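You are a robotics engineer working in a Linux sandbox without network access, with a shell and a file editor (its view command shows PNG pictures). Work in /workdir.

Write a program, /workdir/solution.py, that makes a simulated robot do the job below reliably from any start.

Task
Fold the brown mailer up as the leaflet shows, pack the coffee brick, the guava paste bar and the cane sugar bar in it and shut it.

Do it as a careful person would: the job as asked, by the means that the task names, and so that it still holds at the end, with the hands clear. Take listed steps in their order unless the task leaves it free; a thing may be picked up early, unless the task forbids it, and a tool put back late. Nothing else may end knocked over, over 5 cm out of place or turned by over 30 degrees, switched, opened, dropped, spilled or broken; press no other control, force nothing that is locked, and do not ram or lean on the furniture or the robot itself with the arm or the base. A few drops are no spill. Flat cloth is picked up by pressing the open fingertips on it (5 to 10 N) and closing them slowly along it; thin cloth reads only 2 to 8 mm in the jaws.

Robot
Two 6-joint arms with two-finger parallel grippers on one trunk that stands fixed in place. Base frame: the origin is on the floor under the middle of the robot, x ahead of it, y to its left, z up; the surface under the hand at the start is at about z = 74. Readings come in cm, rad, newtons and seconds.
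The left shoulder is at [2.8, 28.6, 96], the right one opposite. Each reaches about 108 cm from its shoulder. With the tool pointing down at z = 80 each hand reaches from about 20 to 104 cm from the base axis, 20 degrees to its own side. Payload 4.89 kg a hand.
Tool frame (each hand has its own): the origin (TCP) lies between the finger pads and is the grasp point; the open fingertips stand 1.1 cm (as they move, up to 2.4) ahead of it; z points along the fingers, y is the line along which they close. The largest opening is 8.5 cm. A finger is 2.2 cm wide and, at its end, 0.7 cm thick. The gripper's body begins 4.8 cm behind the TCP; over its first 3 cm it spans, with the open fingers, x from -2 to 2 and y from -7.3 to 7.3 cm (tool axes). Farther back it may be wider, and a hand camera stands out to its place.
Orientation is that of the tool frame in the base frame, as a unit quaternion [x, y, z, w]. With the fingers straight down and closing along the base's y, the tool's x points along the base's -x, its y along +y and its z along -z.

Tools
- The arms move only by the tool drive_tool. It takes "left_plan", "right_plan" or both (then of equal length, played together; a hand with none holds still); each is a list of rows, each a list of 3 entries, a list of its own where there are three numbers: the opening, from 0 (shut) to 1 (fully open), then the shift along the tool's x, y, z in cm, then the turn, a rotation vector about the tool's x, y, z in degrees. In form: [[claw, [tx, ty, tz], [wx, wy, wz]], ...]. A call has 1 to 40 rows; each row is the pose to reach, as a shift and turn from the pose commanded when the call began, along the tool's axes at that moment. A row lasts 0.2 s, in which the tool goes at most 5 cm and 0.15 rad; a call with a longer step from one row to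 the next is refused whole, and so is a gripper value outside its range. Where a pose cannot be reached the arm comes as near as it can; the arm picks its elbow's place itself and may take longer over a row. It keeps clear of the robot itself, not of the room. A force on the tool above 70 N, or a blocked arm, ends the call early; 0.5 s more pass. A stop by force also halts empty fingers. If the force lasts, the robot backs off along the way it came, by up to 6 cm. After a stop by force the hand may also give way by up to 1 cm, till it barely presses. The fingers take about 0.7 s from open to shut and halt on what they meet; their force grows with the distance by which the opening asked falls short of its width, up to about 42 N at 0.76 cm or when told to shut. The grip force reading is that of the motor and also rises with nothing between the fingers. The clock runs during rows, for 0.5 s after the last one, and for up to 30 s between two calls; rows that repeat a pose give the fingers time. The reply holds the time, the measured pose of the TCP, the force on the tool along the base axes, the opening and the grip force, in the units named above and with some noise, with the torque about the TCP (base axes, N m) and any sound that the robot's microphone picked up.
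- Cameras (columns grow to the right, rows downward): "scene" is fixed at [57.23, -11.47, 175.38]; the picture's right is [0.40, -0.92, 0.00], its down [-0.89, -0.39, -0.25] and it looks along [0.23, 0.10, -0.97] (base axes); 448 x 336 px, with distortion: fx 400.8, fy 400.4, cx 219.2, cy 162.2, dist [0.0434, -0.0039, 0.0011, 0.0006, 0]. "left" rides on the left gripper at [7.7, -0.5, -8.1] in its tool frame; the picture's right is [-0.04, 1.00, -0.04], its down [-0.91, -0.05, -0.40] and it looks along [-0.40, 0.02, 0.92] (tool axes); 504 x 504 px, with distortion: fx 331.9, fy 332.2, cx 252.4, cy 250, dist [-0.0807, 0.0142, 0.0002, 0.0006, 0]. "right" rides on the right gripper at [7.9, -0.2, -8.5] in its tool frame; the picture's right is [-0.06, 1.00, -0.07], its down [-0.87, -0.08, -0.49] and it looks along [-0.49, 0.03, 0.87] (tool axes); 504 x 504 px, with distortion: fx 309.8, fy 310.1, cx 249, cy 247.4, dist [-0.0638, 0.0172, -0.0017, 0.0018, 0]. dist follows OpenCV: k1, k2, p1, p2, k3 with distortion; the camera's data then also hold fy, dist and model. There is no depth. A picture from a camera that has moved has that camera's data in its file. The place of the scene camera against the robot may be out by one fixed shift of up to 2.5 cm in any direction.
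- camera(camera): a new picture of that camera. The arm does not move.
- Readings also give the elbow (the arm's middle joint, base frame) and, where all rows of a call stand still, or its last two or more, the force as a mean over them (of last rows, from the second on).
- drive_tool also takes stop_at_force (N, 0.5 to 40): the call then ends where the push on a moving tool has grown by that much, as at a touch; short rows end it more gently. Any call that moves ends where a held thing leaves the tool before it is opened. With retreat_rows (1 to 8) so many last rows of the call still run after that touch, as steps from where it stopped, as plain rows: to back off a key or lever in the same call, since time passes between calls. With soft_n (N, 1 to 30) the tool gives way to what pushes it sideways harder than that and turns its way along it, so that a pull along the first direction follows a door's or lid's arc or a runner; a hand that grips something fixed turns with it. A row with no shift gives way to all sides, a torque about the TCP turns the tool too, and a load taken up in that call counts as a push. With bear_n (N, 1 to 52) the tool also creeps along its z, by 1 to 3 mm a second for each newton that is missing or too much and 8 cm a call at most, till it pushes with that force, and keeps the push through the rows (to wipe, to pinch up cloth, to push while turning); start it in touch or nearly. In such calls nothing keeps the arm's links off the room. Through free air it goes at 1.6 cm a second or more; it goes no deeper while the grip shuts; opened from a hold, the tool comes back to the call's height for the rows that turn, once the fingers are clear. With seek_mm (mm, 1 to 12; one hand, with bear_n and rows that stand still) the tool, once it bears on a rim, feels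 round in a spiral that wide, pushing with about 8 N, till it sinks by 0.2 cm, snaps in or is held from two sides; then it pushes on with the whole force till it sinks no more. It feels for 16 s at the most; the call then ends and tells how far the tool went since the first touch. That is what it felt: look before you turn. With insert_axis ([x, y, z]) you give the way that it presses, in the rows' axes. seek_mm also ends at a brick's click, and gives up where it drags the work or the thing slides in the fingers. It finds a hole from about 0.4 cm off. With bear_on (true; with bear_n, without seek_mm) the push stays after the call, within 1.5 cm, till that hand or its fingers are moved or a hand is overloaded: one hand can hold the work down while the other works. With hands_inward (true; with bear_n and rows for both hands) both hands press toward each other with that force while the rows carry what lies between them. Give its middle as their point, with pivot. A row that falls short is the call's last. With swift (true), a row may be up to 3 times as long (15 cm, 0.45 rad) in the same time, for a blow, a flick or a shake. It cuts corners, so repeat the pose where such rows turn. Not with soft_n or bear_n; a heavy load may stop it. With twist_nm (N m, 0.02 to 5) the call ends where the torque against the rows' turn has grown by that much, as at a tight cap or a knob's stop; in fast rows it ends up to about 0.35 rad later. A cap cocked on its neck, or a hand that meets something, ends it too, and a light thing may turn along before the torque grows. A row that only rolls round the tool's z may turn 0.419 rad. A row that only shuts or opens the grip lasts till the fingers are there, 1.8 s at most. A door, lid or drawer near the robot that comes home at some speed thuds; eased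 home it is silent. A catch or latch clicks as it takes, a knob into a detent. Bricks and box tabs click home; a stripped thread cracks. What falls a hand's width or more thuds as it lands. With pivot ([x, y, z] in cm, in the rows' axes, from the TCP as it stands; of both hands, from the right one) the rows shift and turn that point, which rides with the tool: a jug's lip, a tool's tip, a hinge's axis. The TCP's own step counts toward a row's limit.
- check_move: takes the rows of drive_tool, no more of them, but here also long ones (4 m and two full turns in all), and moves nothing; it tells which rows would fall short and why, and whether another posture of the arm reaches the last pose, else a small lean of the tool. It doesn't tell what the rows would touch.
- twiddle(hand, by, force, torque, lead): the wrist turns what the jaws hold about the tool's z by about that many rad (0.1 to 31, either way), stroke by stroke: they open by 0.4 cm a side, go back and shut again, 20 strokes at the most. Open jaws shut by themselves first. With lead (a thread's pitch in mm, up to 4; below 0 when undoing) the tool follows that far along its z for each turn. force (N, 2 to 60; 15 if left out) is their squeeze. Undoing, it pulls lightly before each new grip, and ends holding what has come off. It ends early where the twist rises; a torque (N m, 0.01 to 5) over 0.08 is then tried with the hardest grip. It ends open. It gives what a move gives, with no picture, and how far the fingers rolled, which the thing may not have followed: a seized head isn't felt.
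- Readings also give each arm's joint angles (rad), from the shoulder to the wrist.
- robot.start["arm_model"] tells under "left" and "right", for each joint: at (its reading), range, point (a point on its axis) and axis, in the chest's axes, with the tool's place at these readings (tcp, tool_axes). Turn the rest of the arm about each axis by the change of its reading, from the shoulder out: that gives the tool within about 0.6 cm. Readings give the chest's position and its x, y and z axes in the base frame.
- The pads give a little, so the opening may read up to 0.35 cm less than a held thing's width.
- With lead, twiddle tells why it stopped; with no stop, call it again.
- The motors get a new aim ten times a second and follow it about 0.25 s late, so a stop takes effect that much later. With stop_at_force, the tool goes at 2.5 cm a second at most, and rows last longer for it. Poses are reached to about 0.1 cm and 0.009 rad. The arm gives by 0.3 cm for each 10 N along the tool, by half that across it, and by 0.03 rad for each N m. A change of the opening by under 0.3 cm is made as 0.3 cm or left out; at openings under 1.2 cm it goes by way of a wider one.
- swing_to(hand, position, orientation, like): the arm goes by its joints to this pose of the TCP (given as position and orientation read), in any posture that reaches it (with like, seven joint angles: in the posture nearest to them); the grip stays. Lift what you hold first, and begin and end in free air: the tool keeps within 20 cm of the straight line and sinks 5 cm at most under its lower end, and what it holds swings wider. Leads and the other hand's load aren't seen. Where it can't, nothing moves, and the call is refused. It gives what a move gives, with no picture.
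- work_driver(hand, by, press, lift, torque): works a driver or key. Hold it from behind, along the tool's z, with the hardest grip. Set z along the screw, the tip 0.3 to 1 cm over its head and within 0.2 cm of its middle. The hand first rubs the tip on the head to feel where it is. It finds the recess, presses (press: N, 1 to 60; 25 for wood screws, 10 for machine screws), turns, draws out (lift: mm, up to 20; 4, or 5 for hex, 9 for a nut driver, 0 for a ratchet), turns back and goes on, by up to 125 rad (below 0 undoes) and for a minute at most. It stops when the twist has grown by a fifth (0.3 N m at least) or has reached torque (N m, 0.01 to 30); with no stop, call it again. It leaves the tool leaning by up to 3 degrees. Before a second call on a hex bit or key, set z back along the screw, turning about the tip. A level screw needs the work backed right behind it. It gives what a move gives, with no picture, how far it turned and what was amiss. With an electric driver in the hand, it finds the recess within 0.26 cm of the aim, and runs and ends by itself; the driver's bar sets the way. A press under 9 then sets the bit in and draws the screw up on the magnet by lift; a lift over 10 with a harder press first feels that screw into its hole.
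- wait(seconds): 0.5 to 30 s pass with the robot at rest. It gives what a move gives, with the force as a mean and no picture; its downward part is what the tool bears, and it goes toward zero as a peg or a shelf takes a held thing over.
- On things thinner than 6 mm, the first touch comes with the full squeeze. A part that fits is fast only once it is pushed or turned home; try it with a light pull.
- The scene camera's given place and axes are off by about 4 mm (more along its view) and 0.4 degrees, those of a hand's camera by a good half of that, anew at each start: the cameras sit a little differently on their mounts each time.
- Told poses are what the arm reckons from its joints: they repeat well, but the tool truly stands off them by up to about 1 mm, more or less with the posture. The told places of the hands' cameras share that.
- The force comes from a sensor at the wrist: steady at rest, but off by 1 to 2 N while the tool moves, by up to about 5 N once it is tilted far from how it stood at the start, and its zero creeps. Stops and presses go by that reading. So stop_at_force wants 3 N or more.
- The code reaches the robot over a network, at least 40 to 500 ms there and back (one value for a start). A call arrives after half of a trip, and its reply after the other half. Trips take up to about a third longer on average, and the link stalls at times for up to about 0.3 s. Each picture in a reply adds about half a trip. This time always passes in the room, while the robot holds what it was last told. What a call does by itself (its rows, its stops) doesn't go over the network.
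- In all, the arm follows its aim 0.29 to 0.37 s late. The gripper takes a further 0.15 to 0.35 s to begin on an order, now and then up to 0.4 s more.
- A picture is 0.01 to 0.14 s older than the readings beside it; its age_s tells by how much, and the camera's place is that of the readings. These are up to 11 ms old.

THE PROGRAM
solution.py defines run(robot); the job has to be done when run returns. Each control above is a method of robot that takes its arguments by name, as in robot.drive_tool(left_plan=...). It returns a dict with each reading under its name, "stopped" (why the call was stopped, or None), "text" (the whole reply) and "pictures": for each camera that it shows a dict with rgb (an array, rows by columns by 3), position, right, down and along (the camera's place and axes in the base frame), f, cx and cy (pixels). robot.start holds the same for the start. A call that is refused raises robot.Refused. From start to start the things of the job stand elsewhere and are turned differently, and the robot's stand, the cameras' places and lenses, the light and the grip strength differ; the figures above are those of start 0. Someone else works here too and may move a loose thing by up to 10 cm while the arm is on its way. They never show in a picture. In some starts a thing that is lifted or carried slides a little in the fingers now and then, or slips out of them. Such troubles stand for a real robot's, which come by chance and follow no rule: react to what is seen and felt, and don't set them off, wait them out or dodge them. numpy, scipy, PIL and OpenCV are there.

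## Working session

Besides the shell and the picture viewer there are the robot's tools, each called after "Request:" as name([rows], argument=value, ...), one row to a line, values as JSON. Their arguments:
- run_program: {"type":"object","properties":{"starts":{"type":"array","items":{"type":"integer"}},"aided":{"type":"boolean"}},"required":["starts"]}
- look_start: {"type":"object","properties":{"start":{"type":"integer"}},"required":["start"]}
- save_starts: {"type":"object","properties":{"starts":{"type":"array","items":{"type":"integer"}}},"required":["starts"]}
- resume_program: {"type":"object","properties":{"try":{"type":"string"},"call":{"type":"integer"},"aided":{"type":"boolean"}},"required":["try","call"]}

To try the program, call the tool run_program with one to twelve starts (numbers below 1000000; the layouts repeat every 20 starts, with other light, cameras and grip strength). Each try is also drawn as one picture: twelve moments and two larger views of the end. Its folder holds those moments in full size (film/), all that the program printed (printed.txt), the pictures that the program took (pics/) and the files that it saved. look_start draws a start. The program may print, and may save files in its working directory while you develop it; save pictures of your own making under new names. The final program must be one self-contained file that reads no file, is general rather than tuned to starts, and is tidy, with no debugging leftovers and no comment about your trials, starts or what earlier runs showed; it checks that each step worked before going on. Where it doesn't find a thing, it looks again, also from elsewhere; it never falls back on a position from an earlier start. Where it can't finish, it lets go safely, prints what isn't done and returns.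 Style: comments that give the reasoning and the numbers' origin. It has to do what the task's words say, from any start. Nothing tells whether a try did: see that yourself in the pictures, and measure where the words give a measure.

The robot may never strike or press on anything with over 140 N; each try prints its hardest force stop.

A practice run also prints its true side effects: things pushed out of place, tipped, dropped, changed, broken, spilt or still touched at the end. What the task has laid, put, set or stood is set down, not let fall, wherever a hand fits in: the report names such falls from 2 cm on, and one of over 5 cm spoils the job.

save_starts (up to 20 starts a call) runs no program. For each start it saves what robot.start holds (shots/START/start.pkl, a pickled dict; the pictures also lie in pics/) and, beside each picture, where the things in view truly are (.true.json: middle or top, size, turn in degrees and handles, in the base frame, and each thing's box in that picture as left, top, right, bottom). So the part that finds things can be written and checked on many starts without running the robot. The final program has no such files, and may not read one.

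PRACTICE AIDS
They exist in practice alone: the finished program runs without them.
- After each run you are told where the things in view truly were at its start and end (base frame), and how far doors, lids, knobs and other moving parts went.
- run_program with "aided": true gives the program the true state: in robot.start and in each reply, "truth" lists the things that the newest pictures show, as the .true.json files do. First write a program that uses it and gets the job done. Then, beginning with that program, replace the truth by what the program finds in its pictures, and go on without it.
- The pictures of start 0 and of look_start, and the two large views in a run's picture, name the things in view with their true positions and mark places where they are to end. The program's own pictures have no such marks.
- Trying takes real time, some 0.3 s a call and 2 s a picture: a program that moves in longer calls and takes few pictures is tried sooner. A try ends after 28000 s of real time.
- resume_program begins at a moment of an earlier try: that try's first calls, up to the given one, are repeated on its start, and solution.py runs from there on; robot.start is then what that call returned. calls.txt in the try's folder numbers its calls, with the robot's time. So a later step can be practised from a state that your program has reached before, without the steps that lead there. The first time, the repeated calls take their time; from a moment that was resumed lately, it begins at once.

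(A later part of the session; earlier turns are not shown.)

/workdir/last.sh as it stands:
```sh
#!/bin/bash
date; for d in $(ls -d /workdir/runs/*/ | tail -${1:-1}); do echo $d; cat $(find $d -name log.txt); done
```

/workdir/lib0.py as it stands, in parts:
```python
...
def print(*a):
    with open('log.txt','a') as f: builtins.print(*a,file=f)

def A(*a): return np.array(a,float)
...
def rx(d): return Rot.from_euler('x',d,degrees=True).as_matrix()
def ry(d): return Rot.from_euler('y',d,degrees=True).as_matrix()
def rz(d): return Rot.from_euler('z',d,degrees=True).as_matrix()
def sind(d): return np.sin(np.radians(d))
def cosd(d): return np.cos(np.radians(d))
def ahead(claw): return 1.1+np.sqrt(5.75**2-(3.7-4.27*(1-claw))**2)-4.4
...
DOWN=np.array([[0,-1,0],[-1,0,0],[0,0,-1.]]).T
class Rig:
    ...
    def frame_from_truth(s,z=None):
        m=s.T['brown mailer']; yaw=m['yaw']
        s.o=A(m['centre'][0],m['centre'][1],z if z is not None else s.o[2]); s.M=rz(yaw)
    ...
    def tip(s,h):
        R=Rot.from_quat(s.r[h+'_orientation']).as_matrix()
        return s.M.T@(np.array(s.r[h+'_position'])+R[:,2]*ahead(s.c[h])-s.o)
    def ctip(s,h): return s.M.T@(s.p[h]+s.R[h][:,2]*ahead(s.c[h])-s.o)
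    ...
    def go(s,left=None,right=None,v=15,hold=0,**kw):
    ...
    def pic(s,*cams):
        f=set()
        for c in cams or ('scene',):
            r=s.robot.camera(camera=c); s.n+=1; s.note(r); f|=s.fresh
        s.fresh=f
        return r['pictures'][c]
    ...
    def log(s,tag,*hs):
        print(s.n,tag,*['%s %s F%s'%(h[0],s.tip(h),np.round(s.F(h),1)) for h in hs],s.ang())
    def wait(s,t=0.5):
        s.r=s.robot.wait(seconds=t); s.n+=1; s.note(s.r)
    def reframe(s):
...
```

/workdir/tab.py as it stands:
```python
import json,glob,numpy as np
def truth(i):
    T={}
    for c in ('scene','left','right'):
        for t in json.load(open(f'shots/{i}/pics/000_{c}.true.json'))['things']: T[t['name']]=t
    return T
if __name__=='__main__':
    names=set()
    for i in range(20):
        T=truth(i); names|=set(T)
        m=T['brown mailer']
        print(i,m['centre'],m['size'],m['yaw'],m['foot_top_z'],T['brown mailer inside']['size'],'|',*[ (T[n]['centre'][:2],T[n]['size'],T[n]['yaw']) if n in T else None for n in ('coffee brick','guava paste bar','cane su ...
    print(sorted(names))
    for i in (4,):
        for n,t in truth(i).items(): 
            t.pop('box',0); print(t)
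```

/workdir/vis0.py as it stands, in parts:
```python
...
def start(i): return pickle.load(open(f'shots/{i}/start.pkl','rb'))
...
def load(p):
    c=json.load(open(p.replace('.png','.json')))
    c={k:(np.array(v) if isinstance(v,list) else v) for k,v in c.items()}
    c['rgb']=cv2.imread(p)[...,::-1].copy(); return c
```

View /workdir/v/a.png

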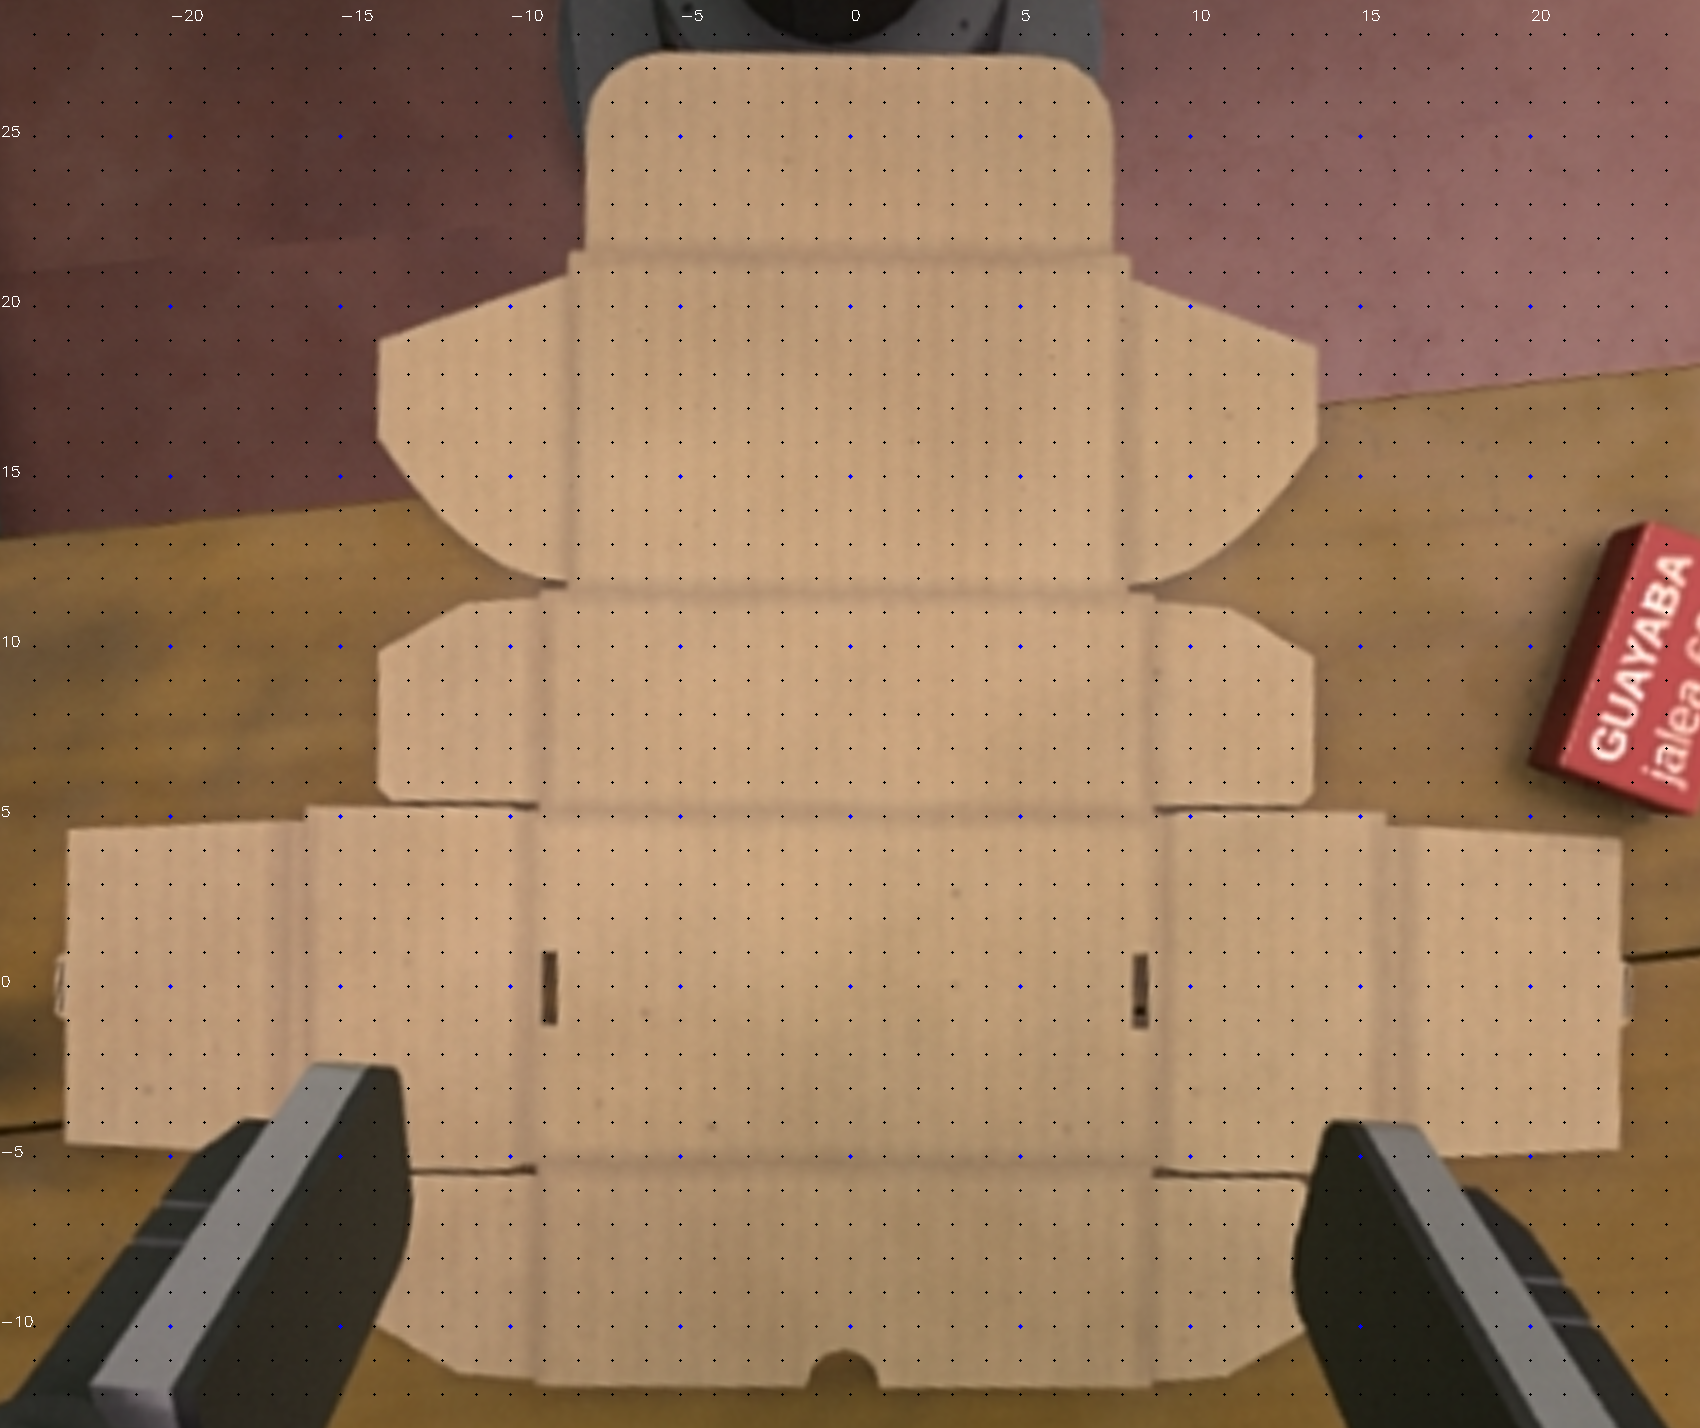

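```bash
cd /workdir
cat > model0.py <<'E'
def _panels():
    def both(h): return h+[(-x,y) for x,y in h[::-1]]
    P={'base':(None,(0,0),(1,0),both([(9.33,-5.15),(9.33,5.15)])),
       'front':('base',(0,-5.15),(-1,0),both([(9.0,-11.68),(9.0,-5.15)])),
       'back':('base',(0,5.15),(1,0),both([(9.0,5.15),(9.0,11.7)])),
       'lid':('back',(0,11.72),(1,0),both([(8.22,11.72),(8.22,21.63)])),
       'tuck':('lid',(0,21.63),(1,0),both([(7.75,21.63),(7.75,25.4),(7.5,26.4),(6.75,27.17),(5.7,27.45)]))}
    side={'outer':('base',9.33,[(9.33,-5.28),(15.84,-5.28),(15.84,5.28),(9.33,5.28)]),
          'top':('outer',15.84,[(15.84,-4.87),(16.51,-4.87),(16.51,4.87),(15.84,4.87)]),
          'inner':('top',16.51,[(16.51,-4.87),(22.85,-4.55),(22.85,4.55),(16.51,4.87)]),
          'fear':('front',9.0,[(9,-11.45),(11.25,-11.25),(13.75,-9.85),(13.75,-5.9),(13.4,-5.5),(9,-5.45)]),
          'bear':('back',9.0,[(9,5.45),(13.4,5.5),(13.75,5.9),(13.75,9.85),(11.25,11.25),(9,11.45)]),
          'wing':('lid',8.22,[(8.22,11.9),(9.6,12.2),(10.9,12.9),(12.2,14),(13.8,16.1),(13.8,19),(8.22,20.9)])}
    for s,t in((1,'R'),(-1,'L')):
        for n,(par,x,poly) in side.items():
            P[n+t]=(par+t if par in side else par,(s*x,0),(0,-s),[(s*a,b) for a,b in poly][::s])
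    return P
PANELS=_panels()
def frames(ang):
    F={}
    for n,(par,piv,ax,_) in PANELS.items():
        if par is None: F[n]=(np.eye(3),np.zeros(3)); continue
        R=Rot.from_rotvec(A(*ax,0)*np.radians(ang.get(n,0))).as_matrix(); p=A(*piv,0.15)
        Rp,tp=F[par]; F[n]=(Rp@R,Rp@(p-R@p)+tp)
    return F
def on(ang,n,x,y,z=0.0):
    R,t=frames(ang)[n]; return R@A(x,y,0.15+z)+t
E
cat > geo.py <<'E'
import numpy as np, cv2, pickle
exec(open('/workdir/lib0.py').read()); exec(open('/workdir/model0.py').read())
from builtins import print
from scipy.spatial import ConvexHull
def parts(claw):
    d=4.27*(1-claw); dz=ahead(claw)-1.1; P={}
    def circ(y,z,r): return [(y+r*np.cos(a),z+r*np.sin(a)) for a in np.arange(8)*np.pi/4]
    th=np.arctan2(3.7,4.4)-np.arctan2(3.7-d,4.4+dz)
    e=(3.06+3.15*np.cos(th)+.41*np.sin(th),-8.35+3.15*np.sin(th)-.41*np.cos(th))
    S={'pad':(1.1,[(y-d,z+dz) for y in(4.27,5.0) for z in(-2.65,1.1)]),
       'fol':(1.35,[(5.0-d,-0.6+dz)]+circ(6.82-d,-4+dz,.55)+circ(5.02-d,-3.35+dz,.55)),
       'spr':(1.95,circ(1.32,-7.75,.6)+circ(5.02-d,-3.35+dz,.6)),
       'cou':(1.2,circ(*e,.7)+circ(6.82-d,-4+dz,.55)),'drv':(1.2,circ(*e,.7)+circ(3.06,-8.35,.7))}
    for s in(1,-1):
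        for n,(w,q) in S.items(): P[n+'+-'[s<0]]=np.array([(x,s*y,z) for y,z in q for x in(-w,w)])
    cyl=lambda r,a,b:np.array([(x,y,z) for x,y in circ(0,0,r) for z in(a,b)])
    P['body']=np.vstack([cyl(3.9,-14.2,-9),[(x,y,-6.5) for x in(-3,3) for y in(-3,3)]])
    P['cam']=np.array([A(7.9,0,-8.3)+ry(-26)@A(x,y,z) for x in(-2.2,2.2) for y in(-2.2,2.2) for z in(-2.6,0)])
    P['brk']=np.array([(x,y,z+k) for x,z in((3,-13.5),(8.5,-11)) for y in(-.8,.8) for k in(-.4,.4)])
    P['wr3']=cyl(4.2,-19,-14.2); P['wr2']=cyl(5,-30,-19)
    return P
_c={}
def samples(claw):
    k=round(claw,2)
    if k not in _c:
        o={}
        for n,v in parts(k).items():
            pts=[]
            for t in ConvexHull(v).simplices:
                a,b,c=v[t]; m=int(max(np.linalg.norm(b-a),np.linalg.norm(c-a),np.linalg.norm(c-b))/(0.35 if n[:3] in('pad','fol') else 0.7))+1
                pts+=[a+(b-a)*i/m+(c-a)*j/m for i in range(m+1) for j in range(m+1-i)]
            pts=np.array(pts); _,i=np.unique(np.round(pts/0.25),axis=0,return_index=True); o[n]=np.vstack([pts[i],v])
        _c[k]=o
    return _c[k]
def place(pose,v):
    t,R,c=pose; return (np.asarray(t,float)-R[:,2]*ahead(c))+v@R.T
def clear(pose,ang,lim=0.6):
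    F=frames(ang); out={}
    for gn,v in samples(pose[2]).items():
        W=place(pose,v); out[(gn,'table')]=W[:,2].min()
        for n,(R,t) in F.items():
            L=(W-t)@R; poly=np.array(PANELS[n][3],float); e=np.roll(poly,-1,0)-poly; nr=np.c_[e[:,1],-e[:,0]]; nr/=np.linalg.norm(nr,axis=1)[:,None]
            d=(L[:,:2]@nr.T-(poly*nr).sum(1)).max(1); h=abs(L[:,2]-.15)-.15
            D=np.hypot(np.maximum(d,0),np.maximum(h,0)).min()
            ins=d<0
            if D<0.2 and ins.any():
                z=L[ins,2]-.15; pen=min(z.max()+.15,.15-z.min())
                if pen>0: D=-min(pen,-d[h<0.2].min() if (h<0.2).any() else pen)
            out[(gn,n)]=D
    return ' '.join('%s/%s:%.2f'%(*k,v) for k,v in sorted(out.items(),key=lambda x:x[1]) if v<lim)
def hands(a,b):
    from scipy.spatial import cKDTree
    best=(99,)
    for n,v in samples(a[2]).items():
        T=cKDTree(place(a,v))
        for m,w in samples(b[2]).items(): best=min(best,(round(float(T.query(place(b,w[::3]))[0].min()),1),n,m))
    return best
def draw(scenes,fn='/workdir/v/a.png',S=9,W=420,H=340):
    rows=[]
    for V in (np.array([[1,0,0],[0,0,-1],[0,1,0.]]),np.array([[0,1,0],[0,0,-1],[-1,0,0.]]),np.array([[1,0,0],[0,-1,0],[0,0,-1.]])):
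        row=[]
        for ang,poses in scenes:
            im=np.full((H,W,3),255,np.uint8); O=[]
            for n,(R,t) in frames(ang).items(): O.append((np.array([R@A(x,y,z)+t for x,y in PANELS[n][3] for z in(0,.3)]),(120,170,210)))
            for k,p in enumerate(poses):
                for n,v in parts(p[2]).items(): O.append((place(p,v),[(200,160,120),(140,200,140)][k]))
            for v,c in sorted(O,key=lambda o:-(o[0]@V[2]).mean()):
                h=cv2.convexHull((v@V[:2].T*S+(W/2,H-20 if V[1,2] else H/2)).astype(np.int32)); o=im.copy(); cv2.fillPoly(o,[h],c); im=cv2.addWeighted(im,.4,o,.6,0); cv2.polylines(im,[h],True,(40,40,40))
            row.append(im)
        rows.append(np.hstack(row))
    cv2.imwrite(fn,np.vstack(rows))
AM=pickle.load(open('/workdir/shots/0/start.pkl','rb'))['arm_model']
def fk(h,q):
    m=AM[h]; R=np.eye(3); t=A(0,0,96); ax=[];pt=[]
    for i in range(7):
        a=np.array(m['axis'][i]); p=np.array(m['point'][i]); ax.append(R@a); pt.append(R@p+t)
        Ri=cv2.Rodrigues(a*(q[i]-m['at'][i]))[0]; t=R@(p-Ri@p)+t; R=R@Ri
    return R@m['tcp']+t,R@np.array(m['tool_axes']).T,np.array(ax),np.array(pt)
def ik(h,p,R,q):
    q=np.array(q,float); lo,hi=np.array(AM[h]['range']).T
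    for _ in range(60):
        p0,R0,ax,pt=fk(h,q); e=np.r_[(p-p0)/30,cv2.Rodrigues(R@R0.T)[0].ravel()]
        if np.linalg.norm(e)<1e-3: break
        J=np.c_[np.cross(ax,p0-pt)/30,ax].T; d=J.T@np.linalg.solve(J@J.T+1e-3*np.eye(6),e)
        q=np.clip(q+d*min(1,.25/abs(d).max()),lo,hi)
    return q,np.linalg.norm(e)*30,pt
def reach(h,pose,o,yaw):
    M=rz(yaw); t,R,c=pose; R=M@R; p=A(*o)+M@np.asarray(t,float)-R[:,2]*ahead(c)
    q,e,pt=ik(h,p,R,AM[h]['at']); return np.round(np.degrees(q[[0,1,3,4,5,6]])),round(e,1),pt[4].round(0)
E
cat > t1.py <<'E'
from geo import *
up=dict(front=90,back=90)
print('holder pressing, back overbend 120')
for nm,p in (('tiltF45',((0,0,1.1),rx(45)@DOWN,1)),('F35',((0,-2,.95),rx(35)@DOWN,1)),('side45',((-5,-1,1.1),ry(-45)@rz(-90)@DOWN,.6))):
    print(nm,clear(p,dict(back=120),2),reach('left',p,(54,-19,74),-92),reach('left',p,(70,10,74),-73))
print('grip front')
for roll in(90,-90):
  for tl in (20,35,50):
    p=((-4.5,-5.15,3.8),ry(-tl)@rz(roll)@DOWN,0.03)
    print(roll,tl,p[1][:,0].round(1),clear(p,dict(up,fearL=90,bearL=90),1),reach('left',p,(60,0,74),-90))
print('ears')
for tl in(35,50):
  for a in(0,30,60,90,115):
    for nm,s in(('fearR',-1),('bearR',1)):
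        ang=dict(up); ang[nm]=a
        if s>0: ang['fearR']=90
        R=ry(tl)@DOWN
        n=frames(ang)[nm][0][:,2]; c=on(ang,nm,12.3,s*8.3,-.15)
        sup=abs(n@R[:,0])*1.1+abs(n@R[:,1])*.73
        p=(c-n*sup,R,0); print(tl,a,nm,p[0].round(1),clear(p,ang))
E
python3 t1.py
```

```text
holder pressing, back overbend 120
tiltF45 pad+/base:0.02 pad-/base:0.02 cam/table:0.08 pad+/table:0.32 pad-/table:0.32 fol+/base:1.05 fol-/base:1.05 cam/front:1.13 fol+/table:1.35 fol-/table:1.35 (array([ 52.,  56.,  89., 178., 123.,  40.]), np.float64(0.0), array([41., -4., 88.])) (array([ 26.,  52., 103., 191., 119.,  33.]), np.float64(0.0), array([51., 20., 87.]))
F35 pad+/base:0.02 pad-/base:0.02 pad+/table:0.32 pad-/table:0.32 fol+/base:1.27 fol-/base:1.27 fol+/table:1.57 fol-/table:1.57 fol+/front:1.66 fol-/front:1.66 pad+/front:1.86 pad-/front:1.86 (array([ 51.,  52.,  90., 166., 116.,  43.]), np.float64(0.0), array([42., -3., 92.])) (array([ 25.,  47., 104., 178., 112.,  36.]), np.float64(0.0), array([51., 20., 91.]))
side45 fol+/back:-2.03 body/wingL:-1.81 spr+/wingL:-1.09 spr+/back:-0.97 fol+/bearL:-0.75 spr+/lid:-0.63 spr+/bearL:-0.45 pad+/base:0.02 pad-/base:0.02 pad+/back:0.14 pad+/table:0.32 pad-/table:0.32 cou+/bearL:0.33 fol+/lid:0.34 cou+/back:0.38 cam/innerL:0.48 fol+/wingL:0.61 body/bearL:0.72 drv+/wingL:0.74 body/lid:0.74 cam/table:0.78 pad-/front:0.86 fol+/base:1.05 fol-/base:1.05 pad+/bearL:1.08 spr-/wingL:1.15 pad+/lid:1.24 fol+/table:1.35 fol-/table:1.35 pad+/wingL:1.35 fol-/front:1.35 cou+/lid:1.61 cou+/wingL:1.64 body/back:1.82 wr3/wingL:1.91 (array([ 25.,  48., 104., 173.,  49., -59.]), np.float64(0.0), array([51., 20., 90.])) (array([ -4.,  43., 112., 168.,  47., -72.]), np.float64(0.0), array([52., 44., 91.]))
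grip front
90 20 [ 0.9 -0.   0.3] pad+/front:-0.02 pad-/front:-0.02 fol+/front:0.35 fol-/front:0.35 spr+/front:0.38 spr-/front:0.38 (array([ 16.,  30., 113., 148.,  71., 107.]), np.float64(0.0), array([ 49.,  29., 102.]))
90 35 [ 0.8 -0.   0.6] pad+/front:-0.02 pad-/front:-0.02 spr+/front:0.13 spr-/front:0.13 fol+/front:0.18 fol-/front:0.18 spr-/fearL:0.20 spr+/fearL:0.32 fol+/fearL:0.68 fol-/fearL:0.73 cou-/fearL:0.98 (array([ 10.,  31., 118., 157.,  56., 102.]), np.float64(0.0), array([47., 34., 98.]))
90 50 [ 0.6 -0.   0.8] spr-/fearL:-1.32 fol-/fearL:-0.63 cou-/fearL:-0.28 pad+/front:-0.02 pad-/front:-0.02 spr+/front:0.13 spr-/front:0.13 fol+/front:0.18 fol-/front:0.18 spr+/fearL:0.28 fol+/fearL:0.34 pad-/fearL:0.77 pad+/fearL:0.78 (array([  4.,  36., 121., 163.,  40.,  97.]), np.float64(0.0), array([46., 38., 94.]))
-90 20 [-0.9 -0.  -0.3] pad-/front:-0.02 pad+/front:-0.02 fol-/front:0.35 fol+/front:0.35 spr-/front:0.38 spr+/front:0.38 (array([ 16.,  30., 113., 148.,  71., -73.]), np.float64(0.0), array([ 49.,  29., 102.]))
-90 35 [-0.8 -0.  -0.6] pad-/front:-0.02 pad+/front:-0.02 spr-/front:0.13 spr+/front:0.13 spr+/fearL:0.13 fol-/front:0.18 fol+/front:0.18 spr-/fearL:0.32 fol-/fearL:0.68 fol+/fearL:0.73 cou+/fearL:0.98 (array([ 10.,  32., 118., 157.,  56., -78.]), np.float64(0.0), array([47., 34., 98.]))
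-90 50 [-0.6 -0.  -0.8] spr+/fearL:-1.34 fol+/fearL:-0.64 cou+/fearL:-0.28 pad-/front:-0.02 pad+/front:-0.02 spr-/front:0.13 spr+/front:0.13 fol-/front:0.18 fol+/front:0.18 spr-/fearL:0.28 fol-/fearL:0.34 pad+/fearL:0.77 pad-/fearL:0.78 (array([  4.,  36., 121., 163.,  40., -83.]), np.float64(0.0), array([46., 38., 94.]))
ears
35 0 fearR [12.3 -6.4  3.3] fol+/fearR:-0.25 pad+/fearR:-0.00 pad-/fearR:-0.00 fol-/fearR:0.12
35 0 bearR [12.3  6.4  3.3] fol+/bearR:-0.25 cou+/wingR:-0.10 drv+/wingR:-0.10 pad+/bearR:-0.00 pad-/bearR:-0.00 fol-/bearR:0.12 fol+/wingR:0.23
35 30 fearR [12.6 -4.7  3.3] pad+/fearR:0.00 fol+/fearR:0.27 pad-/fearR:0.30
35 30 bearR [12.6  4.7  3.3] cou+/wingR:-0.91 drv+/wingR:-0.91 pad+/bearR:0.00 fol+/bearR:0.27 pad-/bearR:0.30 fol+/wingR:0.44
35 60 fearR [11.7 -2.9  3.3] pad+/fearR:-0.00 pad-/fearR:0.52
35 60 bearR [11.7  2.9  3.3] pad+/bearR:-0.00 pad-/bearR:0.52 body/wingR:0.56
35 90 fearR [ 9.7 -1.8  3.3] pad+/fearR:0.00 pad-/fearR:0.60
35 90 bearR [9.7 1.8 3.3] body/wingR:-0.15 pad+/bearR:0.00 pad-/bearR:0.60
35 115 fearR [ 8.7 -1.7  3.3] pad+/fearR:0.00 pad-/fearR:0.54
35 115 bearR [8.7 1.7 3.3] body/wingR:-0.20 pad+/bearR:0.00 pad-/bearR:0.54
50 0 fearR [12.3 -6.4  3.3] fol+/fearR:-0.21 pad+/fearR:-0.00 pad-/fearR:-0.00 fol-/fearR:0.32
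50 0 bearR [12.3  6.4  3.3] fol+/bearR:-0.21 pad+/bearR:-0.00 pad-/bearR:-0.00 fol-/bearR:0.32 cou+/wingR:0.60
50 30 fearR [12.5 -4.7  3.3] pad+/fearR:0.00 pad-/fearR:0.23 fol+/fearR:0.44
50 30 bearR [12.5  4.7  3.3] pad+/bearR:0.00 pad-/bearR:0.23 fol+/bearR:0.44
50 60 fearR [11.6 -2.8  3.3] pad+/fearR:0.00 pad-/fearR:0.41
50 60 bearR [11.6  2.8  3.3] pad+/bearR:0.00 pad-/bearR:0.41
50 90 fearR [ 9.6 -1.8  3.3] pad+/fearR:0.00 pad-/fearR:0.47
50 90 bearR [9.6 1.8 3.3] pad+/bearR:0.00 pad-/bearR:0.47
50 115 fearR [ 8.5 -1.7  3.3] pad+/fearR:-0.00 pad-/fearR:0.43
50 115 bearR [8.5 1.7 3.3] pad+/bearR:-0.00 body/wingR:0.21 pad-/bearR:0.43
```

```bash
cd /workdir
cat > t1.py <<'E'
from geo import *
ang=dict(back=118,lid=12,tuck=25)
for az in (20,35,50,70):
  for tl in (40,50):
    for roll in(0,-30,-60):
      p=((0,-1.5,.9),rz(az)@ry(-tl)@rz(roll)@DOWN,0)
      print(az,tl,roll,' '.join([s for s in clear(p,ang,3).split() if not s.startswith(('pad','fol'))][:3]),*[reach('left',p,o,y)[1:] for o,y in(((54,-19,74),-92),((69,-15,74),-135),((64,-5,74),-62))])
E
python3 t1.py | sed 's/np.float64//g;s/array//g'
```

```text
20 40 0 body/lid:-2.87 body/wingL:-2.25 body/tuck:-1.85 ((0.0), ([48., 13., 90.])) ((0.0), ([70., 17., 96.])) ((0.0), ([49., 21., 89.]))
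20 40 -30 body/lid:-2.57 body/wingL:-2.24 body/tuck:-1.72 ((0.0), ([48., 13., 90.])) ((0.0), ([70., 17., 96.])) ((0.0), ([49., 21., 89.]))
20 40 -60 body/lid:-2.84 body/wingL:-2.53 body/tuck:-1.75 ((0.0), ([48., 13., 90.])) ((0.0), ([70., 17., 96.])) ((0.0), ([49., 21., 89.]))
20 50 0 body/wingL:-1.29 cou-/lid:-1.04 drv-/lid:-1.04 ((0.0), ([47., 15., 85.])) ((0.0), ([71., 20., 93.])) ((0.0), ([47., 22., 85.]))
20 50 -30 body/wingL:-1.33 body/lid:-0.49 wr3/wingL:-0.36 ((0.0), ([47., 15., 85.])) ((0.0), ([71., 20., 93.])) ((0.0), ([47., 22., 85.]))
20 50 -60 body/wingL:-1.08 body/lid:-0.60 cam/fearL:-0.52 ((0.0), ([47., 15., 85.])) ((0.0), ([71., 20., 93.])) ((0.0), ([47., 22., 85.]))
35 40 0 body/tuck:-1.87 wr3/tuck:-1.65 cou-/lid:-1.46 ((0.0), ([45., 10., 89.])) ((0.0), ([66., 18., 94.])) ((0.0), ([47., 17., 89.]))
35 40 -30 body/tuck:-2.07 wr3/tuck:-1.61 body/lid:-0.91 ((0.0), ([45., 10., 89.])) ((0.0), ([66., 18., 94.])) ((0.0), ([47., 17., 89.]))
35 40 -60 body/tuck:-2.04 wr3/tuck:-1.64 body/lid:-0.92 ((0.0), ([45., 10., 89.])) ((0.0), ([66., 18., 94.])) ((0.0), ([47., 17., 89.]))
35 50 0 cou-/lid:-0.44 drv-/lid:-0.44 wr3/tuck:0.40 ((0.0), ([44., 12., 85.])) ((0.0), ([66., 21., 90.])) ((0.0), ([45., 18., 84.]))
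35 50 -30 wr3/tuck:0.57 body/tuck:0.62 body/wingL:1.04 ((0.0), ([44., 12., 85.])) ((0.0), ([66., 21., 90.])) ((0.0), ([45., 18., 84.]))
35 50 -60 cam/table:-0.22 cam/fearL:0.20 cam/front:0.20 ((0.0), ([44., 12., 85.])) ((0.0), ([66., 21., 90.])) ((0.0), ([45., 18., 84.]))
50 40 0 wr3/tuck:-1.74 body/tuck:-1.20 cou-/lid:-1.17 ((0.0), ([43.,  7., 89.])) ((0.0), ([63., 18., 92.])) ((0.0), ([47., 13., 89.]))
50 40 -30 wr3/tuck:-1.76 body/tuck:-1.36 body/lid:0.45 ((0.0), ([43.,  7., 89.])) ((0.0), ([63., 18., 92.])) ((0.0), ([47., 13., 89.]))
50 40 -60 wr3/tuck:-1.78 body/tuck:-1.29 body/lid:0.44 ((0.0), ([43.,  7., 89.])) ((0.0), ([63., 18., 92.])) ((0.0), ([47., 13., 89.]))
50 50 0 cou-/lid:0.12 drv-/lid:0.12 wr3/tuck:0.54 ((0.0), ([41.,  8., 84.])) ((0.0), ([62., 21., 88.])) ((0.0), ([45., 13., 85.]))
50 50 -30 wr3/tuck:0.44 body/tuck:0.89 cou+/front:1.22 ((0.0), ([41.,  8., 84.])) ((0.0), ([62., 21., 88.])) ((0.0), ([45., 13., 85.]))
50 50 -60 cam/table:-0.22 wr3/tuck:0.72 body/tuck:1.08 ((0.0), ([41.,  8., 84.])) ((0.0), ([62., 21., 88.])) ((0.0), ([45., 13., 85.]))
70 40 0 wr3/tuck:-1.15 cou-/lid:-0.78 drv-/lid:-0.78 ((0.0), ([41.,  2., 89.])) ((0.0), ([58., 17., 90.])) ((0.0), ([47.,  7., 90.]))
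70 40 -30 wr3/tuck:-1.14 body/tuck:-0.66 cou-/lid:0.31 ((0.0), ([41.,  2., 89.])) ((0.0), ([58., 17., 90.])) ((0.0), ([47.,  7., 90.]))
70 40 -60 wr3/tuck:-1.17 body/tuck:-0.45 body/lid:1.70 ((0.0), ([41.,  2., 89.])) ((0.0), ([58., 17., 90.])) ((0.0), ([47.,  7., 90.]))
70 50 0 cou-/lid:0.76 drv-/lid:0.76 cou+/front:1.31 ((0.0), ([39.,  2., 85.])) ((0.0), ([57., 19., 85.])) ((0.0), ([45.,  6., 86.]))
70 50 -30 cou+/front:1.22 drv+/front:1.47 cou+/table:1.52 ((0.0), ([39.,  2., 85.])) ((0.0), ([57., 19., 85.])) ((0.0), ([45.,  6., 86.]))
70 50 -60 cam/table:-0.22 spr+/front:1.44 spr+/base:1.57 ((0.0), ([39.,  2., 85.])) ((0.0), ([57., 19., 85.])) ((0.0), ([45.,  6., 86.]))
```

Request:
save_starts(starts=[20,21,22,23,27,29,33,38,39,40,49,53,58,59])

```text
shots/20: start.pkl, pics/000_scene.true.json, pics/000_right.true.json, pics/000_left.true.json
shots/21: start.pkl, pics/000_scene.true.json, pics/000_right.true.json, pics/000_left.true.json
shots/22: start.pkl, pics/000_scene.true.json, pics/000_right.true.json, pics/000_left.true.json
shots/23: start.pkl, pics/000_scene.true.json, pics/000_right.true.json, pics/000_left.true.json
shots/27: start.pkl, pics/000_scene.true.json, pics/000_right.true.json, pics/000_left.true.json
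shots/29: start.pkl, pics/000_scene.true.json, pics/000_right.true.json, pics/000_left.true.json
shots/33: start.pkl, pics/000_scene.true.json, pics/000_right.true.json, pics/000_left.true.json
shots/38: start.pkl, pics/000_scene.true.json, pics/000_right.true.json, pics/000_left.true.json
shots/39: start.pkl, pics/000_scene.true.json, pics/000_right.true.json, pics/000_left.true.json
shots/40: start.pkl, pics/000_scene.true.json, pics/000_right.true.json, pics/000_left.true.json
shots/49: start.pkl, pics/000_scene.true.json, pics/000_right.true.json, pics/000_left.true.json
shots/53: start.pkl, pics/000_scene.true.json, pics/000_right.true.json, pics/000_left.true.json
shots/58: start.pkl, pics/000_scene.true.json, pics/000_right.true.json, pics/000_left.true.json
shots/59: start.pkl, pics/000_scene.true.json, pics/000_right.true.json, pics/000_left.true.json
```

```bash
cd /workdir && python3 -c "
from tab import *
for i in (0,20,40,9,29,49,13,33,53,19,39,59):
    T=truth(i); m=T['brown mailer']
    print(i,m['centre'],m['size'],m['yaw'],*[ (T[n]['centre'][:2],T[n]['size'],T[n]['yaw']) if n in T else None for n in ('coffee brick','guava paste bar')])
"
```

```text
0 [72.2, 4.4, 74.2] [18.6, 10.3, 0.3] 93.0 ([97.2, -25.0], [8.2, 5.1, 2.0], 153.0) ([61.5, 27.2], [7.5, 4.3, 1.8], 163.0)
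20 [72.2, 4.4, 74.2] [18.6, 10.3, 0.3] 93.0 ([97.2, -25.0], [8.2, 5.1, 2.0], 153.0) ([61.5, 27.2], [7.5, 4.3, 1.8], 163.0)
40 [72.2, 4.4, 74.2] [18.6, 10.3, 0.3] 93.0 ([97.2, -25.0], [8.2, 5.1, 2.0], 153.0) ([61.5, 27.2], [7.5, 4.3, 1.8], 163.0)
9 [81.4, 0.7, 74.4] [18.6, 10.3, 0.3] 93.0 ([69.6, 25.3], [8.6, 5.4, 2.2], 1.0) ([58.1, -24.5], [7.4, 4.2, 1.8], -131.0)
29 [81.4, 0.7, 74.4] [18.6, 10.3, 0.3] 93.0 ([69.6, 25.2], [8.6, 5.4, 2.2], 1.0) ([58.0, -24.5], [7.4, 4.2, 1.8], -131.0)
49 [81.4, 0.7, 74.4] [18.6, 10.3, 0.3] 93.0 ([69.6, 25.2], [8.6, 5.4, 2.2], 1.0) ([58.0, -24.5], [7.4, 4.2, 1.8], -131.0)
13 [69.3, -15.3, 75.0] [18.6, 10.3, 0.3] -135.0 ([67.4, 29.0], [8.2, 5.1, 1.9], 5.0) ([65.6, -46.4], [7.5, 4.3, 1.7], 117.0)
33 [69.3, -15.3, 75.0] [18.6, 10.3, 0.3] -135.0 ([67.4, 29.0], [8.2, 5.1, 1.9], 5.0) ([65.6, -46.4], [7.5, 4.3, 1.7], 117.0)
53 [69.3, -15.3, 75.0] [18.6, 10.3, 0.3] -135.0 ([67.4, 29.0], [8.2, 5.1, 1.9], 5.0) ([65.6, -46.4], [7.5, 4.3, 1.7], 117.0)
19 [75.8, 18.9, 74.9] [18.6, 10.3, 0.3] -96.0 ([88.6, -4.7], [8.6, 5.4, 2.1], 141.0) ([62.2, 34.1], [6.9, 3.9, 1.6], -173.0)
39 [75.8, 18.9, 74.9] [18.6, 10.3, 0.3] -96.0 ([88.6, -4.7], [8.6, 5.4, 2.1], 141.0) ([62.2, 34.1], [6.9, 3.9, 1.6], -173.0)
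59 [75.8, 18.9, 74.9] [18.6, 10.3, 0.3] -96.0 ([88.6, -4.7], [8.6, 5.4, 2.1], 141.0) ([62.2, 34.1], [6.9, 3.9, 1.6], -173.0)
```

```bash
cd /workdir
cat >> lib0.py <<'E'
NAMES={'front':'front wall','back':'back wall','lid':'lid','tuck':'tuck flap'}
for _t,_w in(('R','right'),('L','left')):
    NAMES.update({'outer'+_t:_w+' outer wall','top'+_t:_w+' wall top','inner'+_t:_w+' inner wall','fear'+_t:_w+' front ear','bear'+_t:_w+' back ear','wing'+_t:_w+' lid wing'})
def tang(g):
    return {k:g.T['brown mailer '+v]['now'] for k,v in NAMES.items() if 'brown mailer '+v in g.T}
def _ang(s):
    o=['%s=%g'%(k,s.T['brown mailer '+v]['now']) for k,v in NAMES.items() if 'brown mailer '+v in s.fresh and abs(s.T['brown mailer '+v]['now']-s.__dict__.setdefault('seen',{}).get(k,0))>0.6 and not s.seen.__setitem__(k,s.T['brown mailer '+v]['now'])]
    if 'brown mailer' in s.fresh:
        m=s.T['brown mailer']; t='M%s y%g t%g'%(np.round(s.M.T@(m['centre']-s.o),1),m['yaw'],m['tilt'])
        if t!=s.__dict__.get('lastM'): o.append(t); s.lastM=t
    return ' '.join(o)
Rig.ang=_ang
def _log(s,tag,*hs): print(s.n,tag,*['%s %.2f %.2f %.2f F %.1f %.1f %.1f'%(h[0],*s.tip(h),*s.F(h)) for h in hs],s.ang())
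Rig.log=_log
E
cat > e1.py <<'E'
def press(g,h,d,N,step=0.25,n=10):
    F0=g.F(h)
    for k in range(n):
        f=-(g.F(h)-F0)@d
        if f>N*0.88: break
        g.go(**{h:[(g.ctip(h)+d*np.clip((N-f)/30,0.1,step),)]})
    g.log('press',h)
def run(robot):
    g=Rig(robot); g.frame_from_truth(g.T['brown mailer']['foot_top_z'][0]); g.reframe()
    RL=rz(45)@ry(-53)@rz(-20)@DOWN
    g.go(left=[((-5,-1.5,15),RL,0),((0,-1.5,1.2),)],right=[((8,29.3,22),DOWN,0.7),((0,29.3,15),)],v=22)
    g.pic('right','left','scene')
    g.go(right=[((0,28.9,0.5),),((0,28.8,0.03),)])
    press(g,'left',A(0,0,-1),35,0.8)
    press(g,'right',A(0,-1,0),14,0.4)
    r=g.ctip('right')[1]-1.1-21.63+.4
    g.go(right=[((0,21.23+1.1+r*cosd(a),r*sind(a)+.5*(a/50)),) for a in range(5,51,5)],v=4); g.log('prefold','right')
    g.go(right=[((0,29,5.5),),((0,29,0.5),)]); g.log('rel','right'); g.reframe()
    tp=tang(g)['tuck']
    def wp(a):
        e=on(dict(back=a,lid=min(10,a),tuck=tp+2),'tuck',0,27.45,-.15); c=on(dict(back=a,lid=min(10,a),tuck=tp+2),'tuck',0,25.2,-.15)
        return ((0,max(e[1],c[1])+1.1-0.4,min(c[2],e[2]-1.6 if a<60 else 99)),)
    for a0,a1 in((0,10),(10,30),(30,60),(60,90)):
        g.go(right=[wp(a) for a in range(a0,a1+1,5)],v=8); g.log('back%d'%a1,'right')
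    g.pic('right','scene')
    for a1 in(90,105,112,116,120,124):
        g.go(right=[wp(a) for a in np.linspace(70,a1,8)],v=12); g.log('back%d'%a1,'right','left')
        g.go(right=[wp(a) for a in np.linspace(a1,a1-45,5)],v=20); g.log('rel')
        if tang(g)['back']>84: break
    g.go(right=[((20,15,28),None,0),((20,-14,20),ry(35)@DOWN)],left=[((0,-1.5,2),),((2,1.5,1.2),ry(-40)@DOWN)],v=22)
    g.reframe()
    press(g,'left',A(0,0,-1),35,0.8)
    g.pic('right','scene')
    g.go(right=[((2,-13.2,2),),((2,-13.0,0.44),)]); g.log('at','right')
    press(g,'right',A(0,1,0),15,0.4)
    r=-g.ctip('right')[1]-1.1-5.15+.4
    g.go(right=[((2,-4.75-1.1-r*cosd(a),.44+r*sind(a)+.5*(a/50)),) for a in range(5,56,5)],v=4); g.log('prefold','right')
    g.go(right=[((2,-13,6.5),),((2,-13,1.8),)]); g.log('rel','right'); g.reframe()
    def wp(a):
        e=on(dict(front=a),'front',0,-11.68,-.15); c=on(dict(front=a),'front',0,-9.8,-.15)
        return ((2,min(e[1],c[1])-1.1,0.4+min(c[2],e[2]-1.6)),)
    a0=25
    for a1 in(90,108,112,116,120,124):
        g.go(right=[wp(a) for a in np.linspace(a0,a1,10)],v=12); g.log('front%d'%a1,'right','left')
        a0=a1-40
        g.go(right=[wp(a) for a in np.linspace(a1,a0,3)],v=20); g.log('rel')
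        if tang(g)['front']>85: break
    g.go(right=[((25,-10,15),)]); g.pic('right','scene'); g.wait(5); g.log('end')
E
cat lib0.py model0.py e1.py > solution.py
```

```text
(no output)
```

Request:
run_program(starts=[17], aided=true)

```text
start 17: the program ran to its end; ended at 124 s after 67 calls; force stops 0; side effects: gift box is still touched; picture: runs/009_start17/film.png
truly, at the start (base frame, cm): brown mailer middle [58.0, -13.9, 74.6], turned -82.0 degrees; coffee brick middle [76.7, -34.4, 75.5], turned -75.0 degrees; brown mailer inside top [58.4, -13.8, 74.7], turned -82.0 degrees; guava paste bar middle [59.0, 16.0, 75.3], turned 51.0 degrees; cane sugar bar middle [74.2, -43.4, 75.3], turned 9.0 degrees; brown mailer right inner wall middle [60.9, -33.3, 74.6], turned to -0.0 degrees (shut 90.0, open 0.0); brown mailer right wall top middle [60.4, -29.9, 74.6], turned to -0.0 degrees (shut 90.0, open 0.0); brown mailer left inner wall middle [55.1, 5.6, 74.6], turned to -0.0 degrees (shut 90.0, open 0.0); brown mailer left wall top middle [55.7, 2.2, 74.6], turned to -0.0 degrees (shut 90.0, open 0.0); brown mailer right outer wall middle [59.9, -26.3, 74.6], turned to -0.0 degrees (shut 90.0, open 0.0); brown mailer right front ear middle [51.5, -26.2, 74.6], turned to -0.0 degrees (shut 90.0, open 0.0); brown mailer left outer wall middle [56.2, -1.4, 74.6], turned to -0.0 degrees (shut 90.0, open 0.0); brown mailer left back ear middle [64.5, -1.5, 74.6], turned to 0.0 degrees (shut 90.0, open 0.0); brown mailer left front ear middle [48.2, -3.9, 74.6], turned to -0.0 degrees (shut 90.0, open 0.0); brown mailer right back ear middle [67.8, -23.8, 74.6], turned to 0.0 degrees (shut 90.0, open 0.0); brown mailer left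 lid wing middle [72.9, -1.0, 74.6], turned to 0.0 degrees (shut 90.0, open 0.0)
truly, at the end (base frame, cm): brown mailer middle [58.1, -13.9, 74.6], turned -82.0 degrees; coffee brick middle [76.7, -34.4, 75.5], turned -75.0 degrees; brown mailer inside top [58.5, -13.9, 74.7], turned -82.0 degrees; guava paste bar middle [59.0, 16.0, 75.3], turned 51.0 degrees; cane sugar bar middle [74.2, -43.4, 75.3], turned 9.0 degrees; brown mailer back wall middle [64.6, -13.0, 77.5], turned to 63.9 degrees (shut 90.0, open 0.0); brown mailer front wall middle [49.8, -15.1, 74.6], turned to 0.0 degrees (shut 90.0, open 0.0); brown mailer lid middle [67.6, -12.6, 85.1], turned to 7.3 degrees (shut 90.0, open 0.0); brown mailer right back ear middle [66.1, -24.2, 77.3], turned to 0.0 degrees (shut 90.0, open 0.0); brown mailer right outer wall middle [59.9, -26.4, 74.6], turned to 0.0 degrees (shut 90.0, open 0.0); brown mailer left back ear middle [63.0, -1.9, 77.3], turned to 0.0 degrees (shut 90.0, open 0.0); brown mailer left outer wall middle [56.3, -1.5, 74.6], turned to 0.0 degrees (shut 90.0, open 0.0); brown mailer right front ear middle [51.5, -26.3, 74.6], turned to 0.0 degrees (shut 90.0, open 0.0); brown mailer left front ear middle [48.3, -4.0, 74.6], turned to 0.0 degrees (shut 90.0, open 0.0); brown mailer right lid wing middle [69.1, -23.1, 85.1], turned to 0.0 degrees (shut 90.0, open 0.0); brown mailer right wall top middle [60.4, -30.0, 74.6], turned to -0.0 degrees (shut 90.0, open 0.0)
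truly, parts that move: brown mailer right inner wall turns from 90 (shut) to 0 (open) degrees: -0 at the start, -0 to -0 on the way, -0 at the end; brown mailer right wall top turns from 90 (shut) to 0 (open) degrees: -0 at the start, -0 to -0 on the way, -0 at the end; brown mailer left inner wall turns from 90 (shut) to 0 (open) degrees: -0 at the start, -0 to -0 on the way, -0 at the end; brown mailer left wall top turns from 90 (shut) to 0 (open) degrees: -0 at the start, -0 to -0 on the way, -0 at the end; brown mailer right outer wall turns from 90 (shut) to 0 (open) degrees: -0 at the start, -0 to -0 on the way, 0 at the end; brown mailer right front ear turns from 90 (shut) to 0 (open) degrees: -0 at the start, -0 to -0 on the way, 0 at the end; brown mailer left outer wall turns from 90 (shut) to 0 (open) degrees: -0 at the start, -0 to -0 on the way, 0 at the end; brown mailer left back ear turns from 90 (shut) to 0 (open) degrees: 0 at the start, 0 to 0 on the way, 0 at the end
```

```bash
cd /workdir && ./last.sh 1 </dev/null
```

```text
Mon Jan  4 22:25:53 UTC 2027
/workdir/runs/009_start17/
OFF left 1.28 []
OFF left 1.61 []
OFF left 1.76 []
9 press l -0.00 -1.51 0.94 F -4.2 -3.0 34.8 M[0.  0.  0.2] y-82 t0
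11 press r -0.05 28.59 0.24 F -0.3 15.1 0.1 
12 prefold r -0.01 26.13 5.04 F 0.5 0.5 -0.2 tuck=17.5
13 rel r -0.07 28.95 0.51 F 0.4 0.4 0.6 
14 back10 r -0.03 26.24 6.68 F 0.8 1.6 -0.1 back=7.9 lid=8.4 tuck=32.2
15 back30 r -0.01 22.17 12.84 F 0.7 2.7 0.2 back=22.8 lid=14.7 tuck=33.5
16 back60 r -0.05 12.71 18.75 F 1.6 2.0 1.2 back=51.2 lid=19.9 tuck=32.5
17 back90 r -0.04 2.49 19.69 F 0.8 1.4 0.6 back=84.5 lid=17.3 tuck=25.5
20 back90 r -0.01 2.50 19.69 F -0.0 1.2 0.7 l 0.02 -1.52 0.94 F -3.6 -2.1 34.1 back=87.5 lid=14.2 tuck=22.1
21 rel back=47.4 lid=8.1 tuck=20
22 back105 r 0.03 -2.46 18.15 F 0.1 1.1 0.2 l 0.03 -1.52 0.94 F -3.6 -2.6 34.6 back=102.5 lid=14.3
23 rel back=62 lid=8.9
24 back112 r -0.05 -4.62 17.00 F 0.7 0.8 1.2 l 0.03 -1.52 0.94 F -3.3 -2.8 34.2 back=109.9 lid=13.7
25 rel back=68.9 lid=8.9
26 back116 r -0.05 -5.72 16.22 F 0.5 1.0 0.6 l 0.04 -1.52 0.94 F -3.5 -2.6 34.9 back=114.6 lid=12.6
27 rel back=72.7 lid=8.9
28 back120 r -0.03 -6.79 15.37 F 0.6 0.9 0.7 l 0.04 -1.51 0.94 F -3.1 -2.3 34.5 back=118.6 lid=12.5
29 rel back=76.7 lid=8.8
30 back124 r -0.05 -7.88 14.46 F 0.5 1.1 0.5 l 0.05 -1.51 0.94 F -3.0 -2.4 34.3 back=122.7 lid=12.3
31 rel back=80.7 lid=8.9
OFF left 0.92 []
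OFF left 1.46 []
OFF left 1.67 []
36 press l 2.02 1.50 0.54 F -4.2 -6.3 32.8 back=63.9 lid=7.3 M[0.  0.1 0.2] y-82 t0
39 at r 1.90 -13.06 0.45 F 1.3 0.8 -1.3 
49 press r 1.96 -9.09 0.51 F 1.6 -0.7 0.8 
50 prefold r 1.96 -7.69 3.59 F 1.7 0.5 -0.8 
51 rel r 1.96 -13.05 1.82 F 1.2 0.5 -0.8 
52 front90 r 1.96 -6.39 5.16 F 0.9 0.5 -1.4 l 2.01 1.43 0.54 F -3.6 -5.5 32.6 M[0.  0.  0.2] y-82 t0
53 rel 
54 front108 r 1.97 -4.97 5.05 F 1.3 0.2 -1.1 l 2.01 1.43 0.54 F -3.1 -5.1 32.7 
55 rel 
56 front112 r 1.96 -4.62 4.92 F 1.3 0.5 -1.2 l 2.02 1.44 0.54 F -3.4 -4.8 32.3 
57 rel 
58 front116 r 1.99 -4.35 4.82 F 1.3 0.6 -1.2 l 2.02 1.44 0.54 F -3.1 -5.1 33.0 
59 rel 
60 front120 r 1.91 -4.03 4.66 F 1.3 0.6 -1.1 l 2.03 1.45 0.54 F -2.8 -4.7 32.3 
61 rel 
62 front124 r 1.94 -3.80 4.42 F 1.5 0.4 -1.2 l 2.03 1.45 0.55 F -2.9 -4.4 32.2 
63 rel 
67 end 
```

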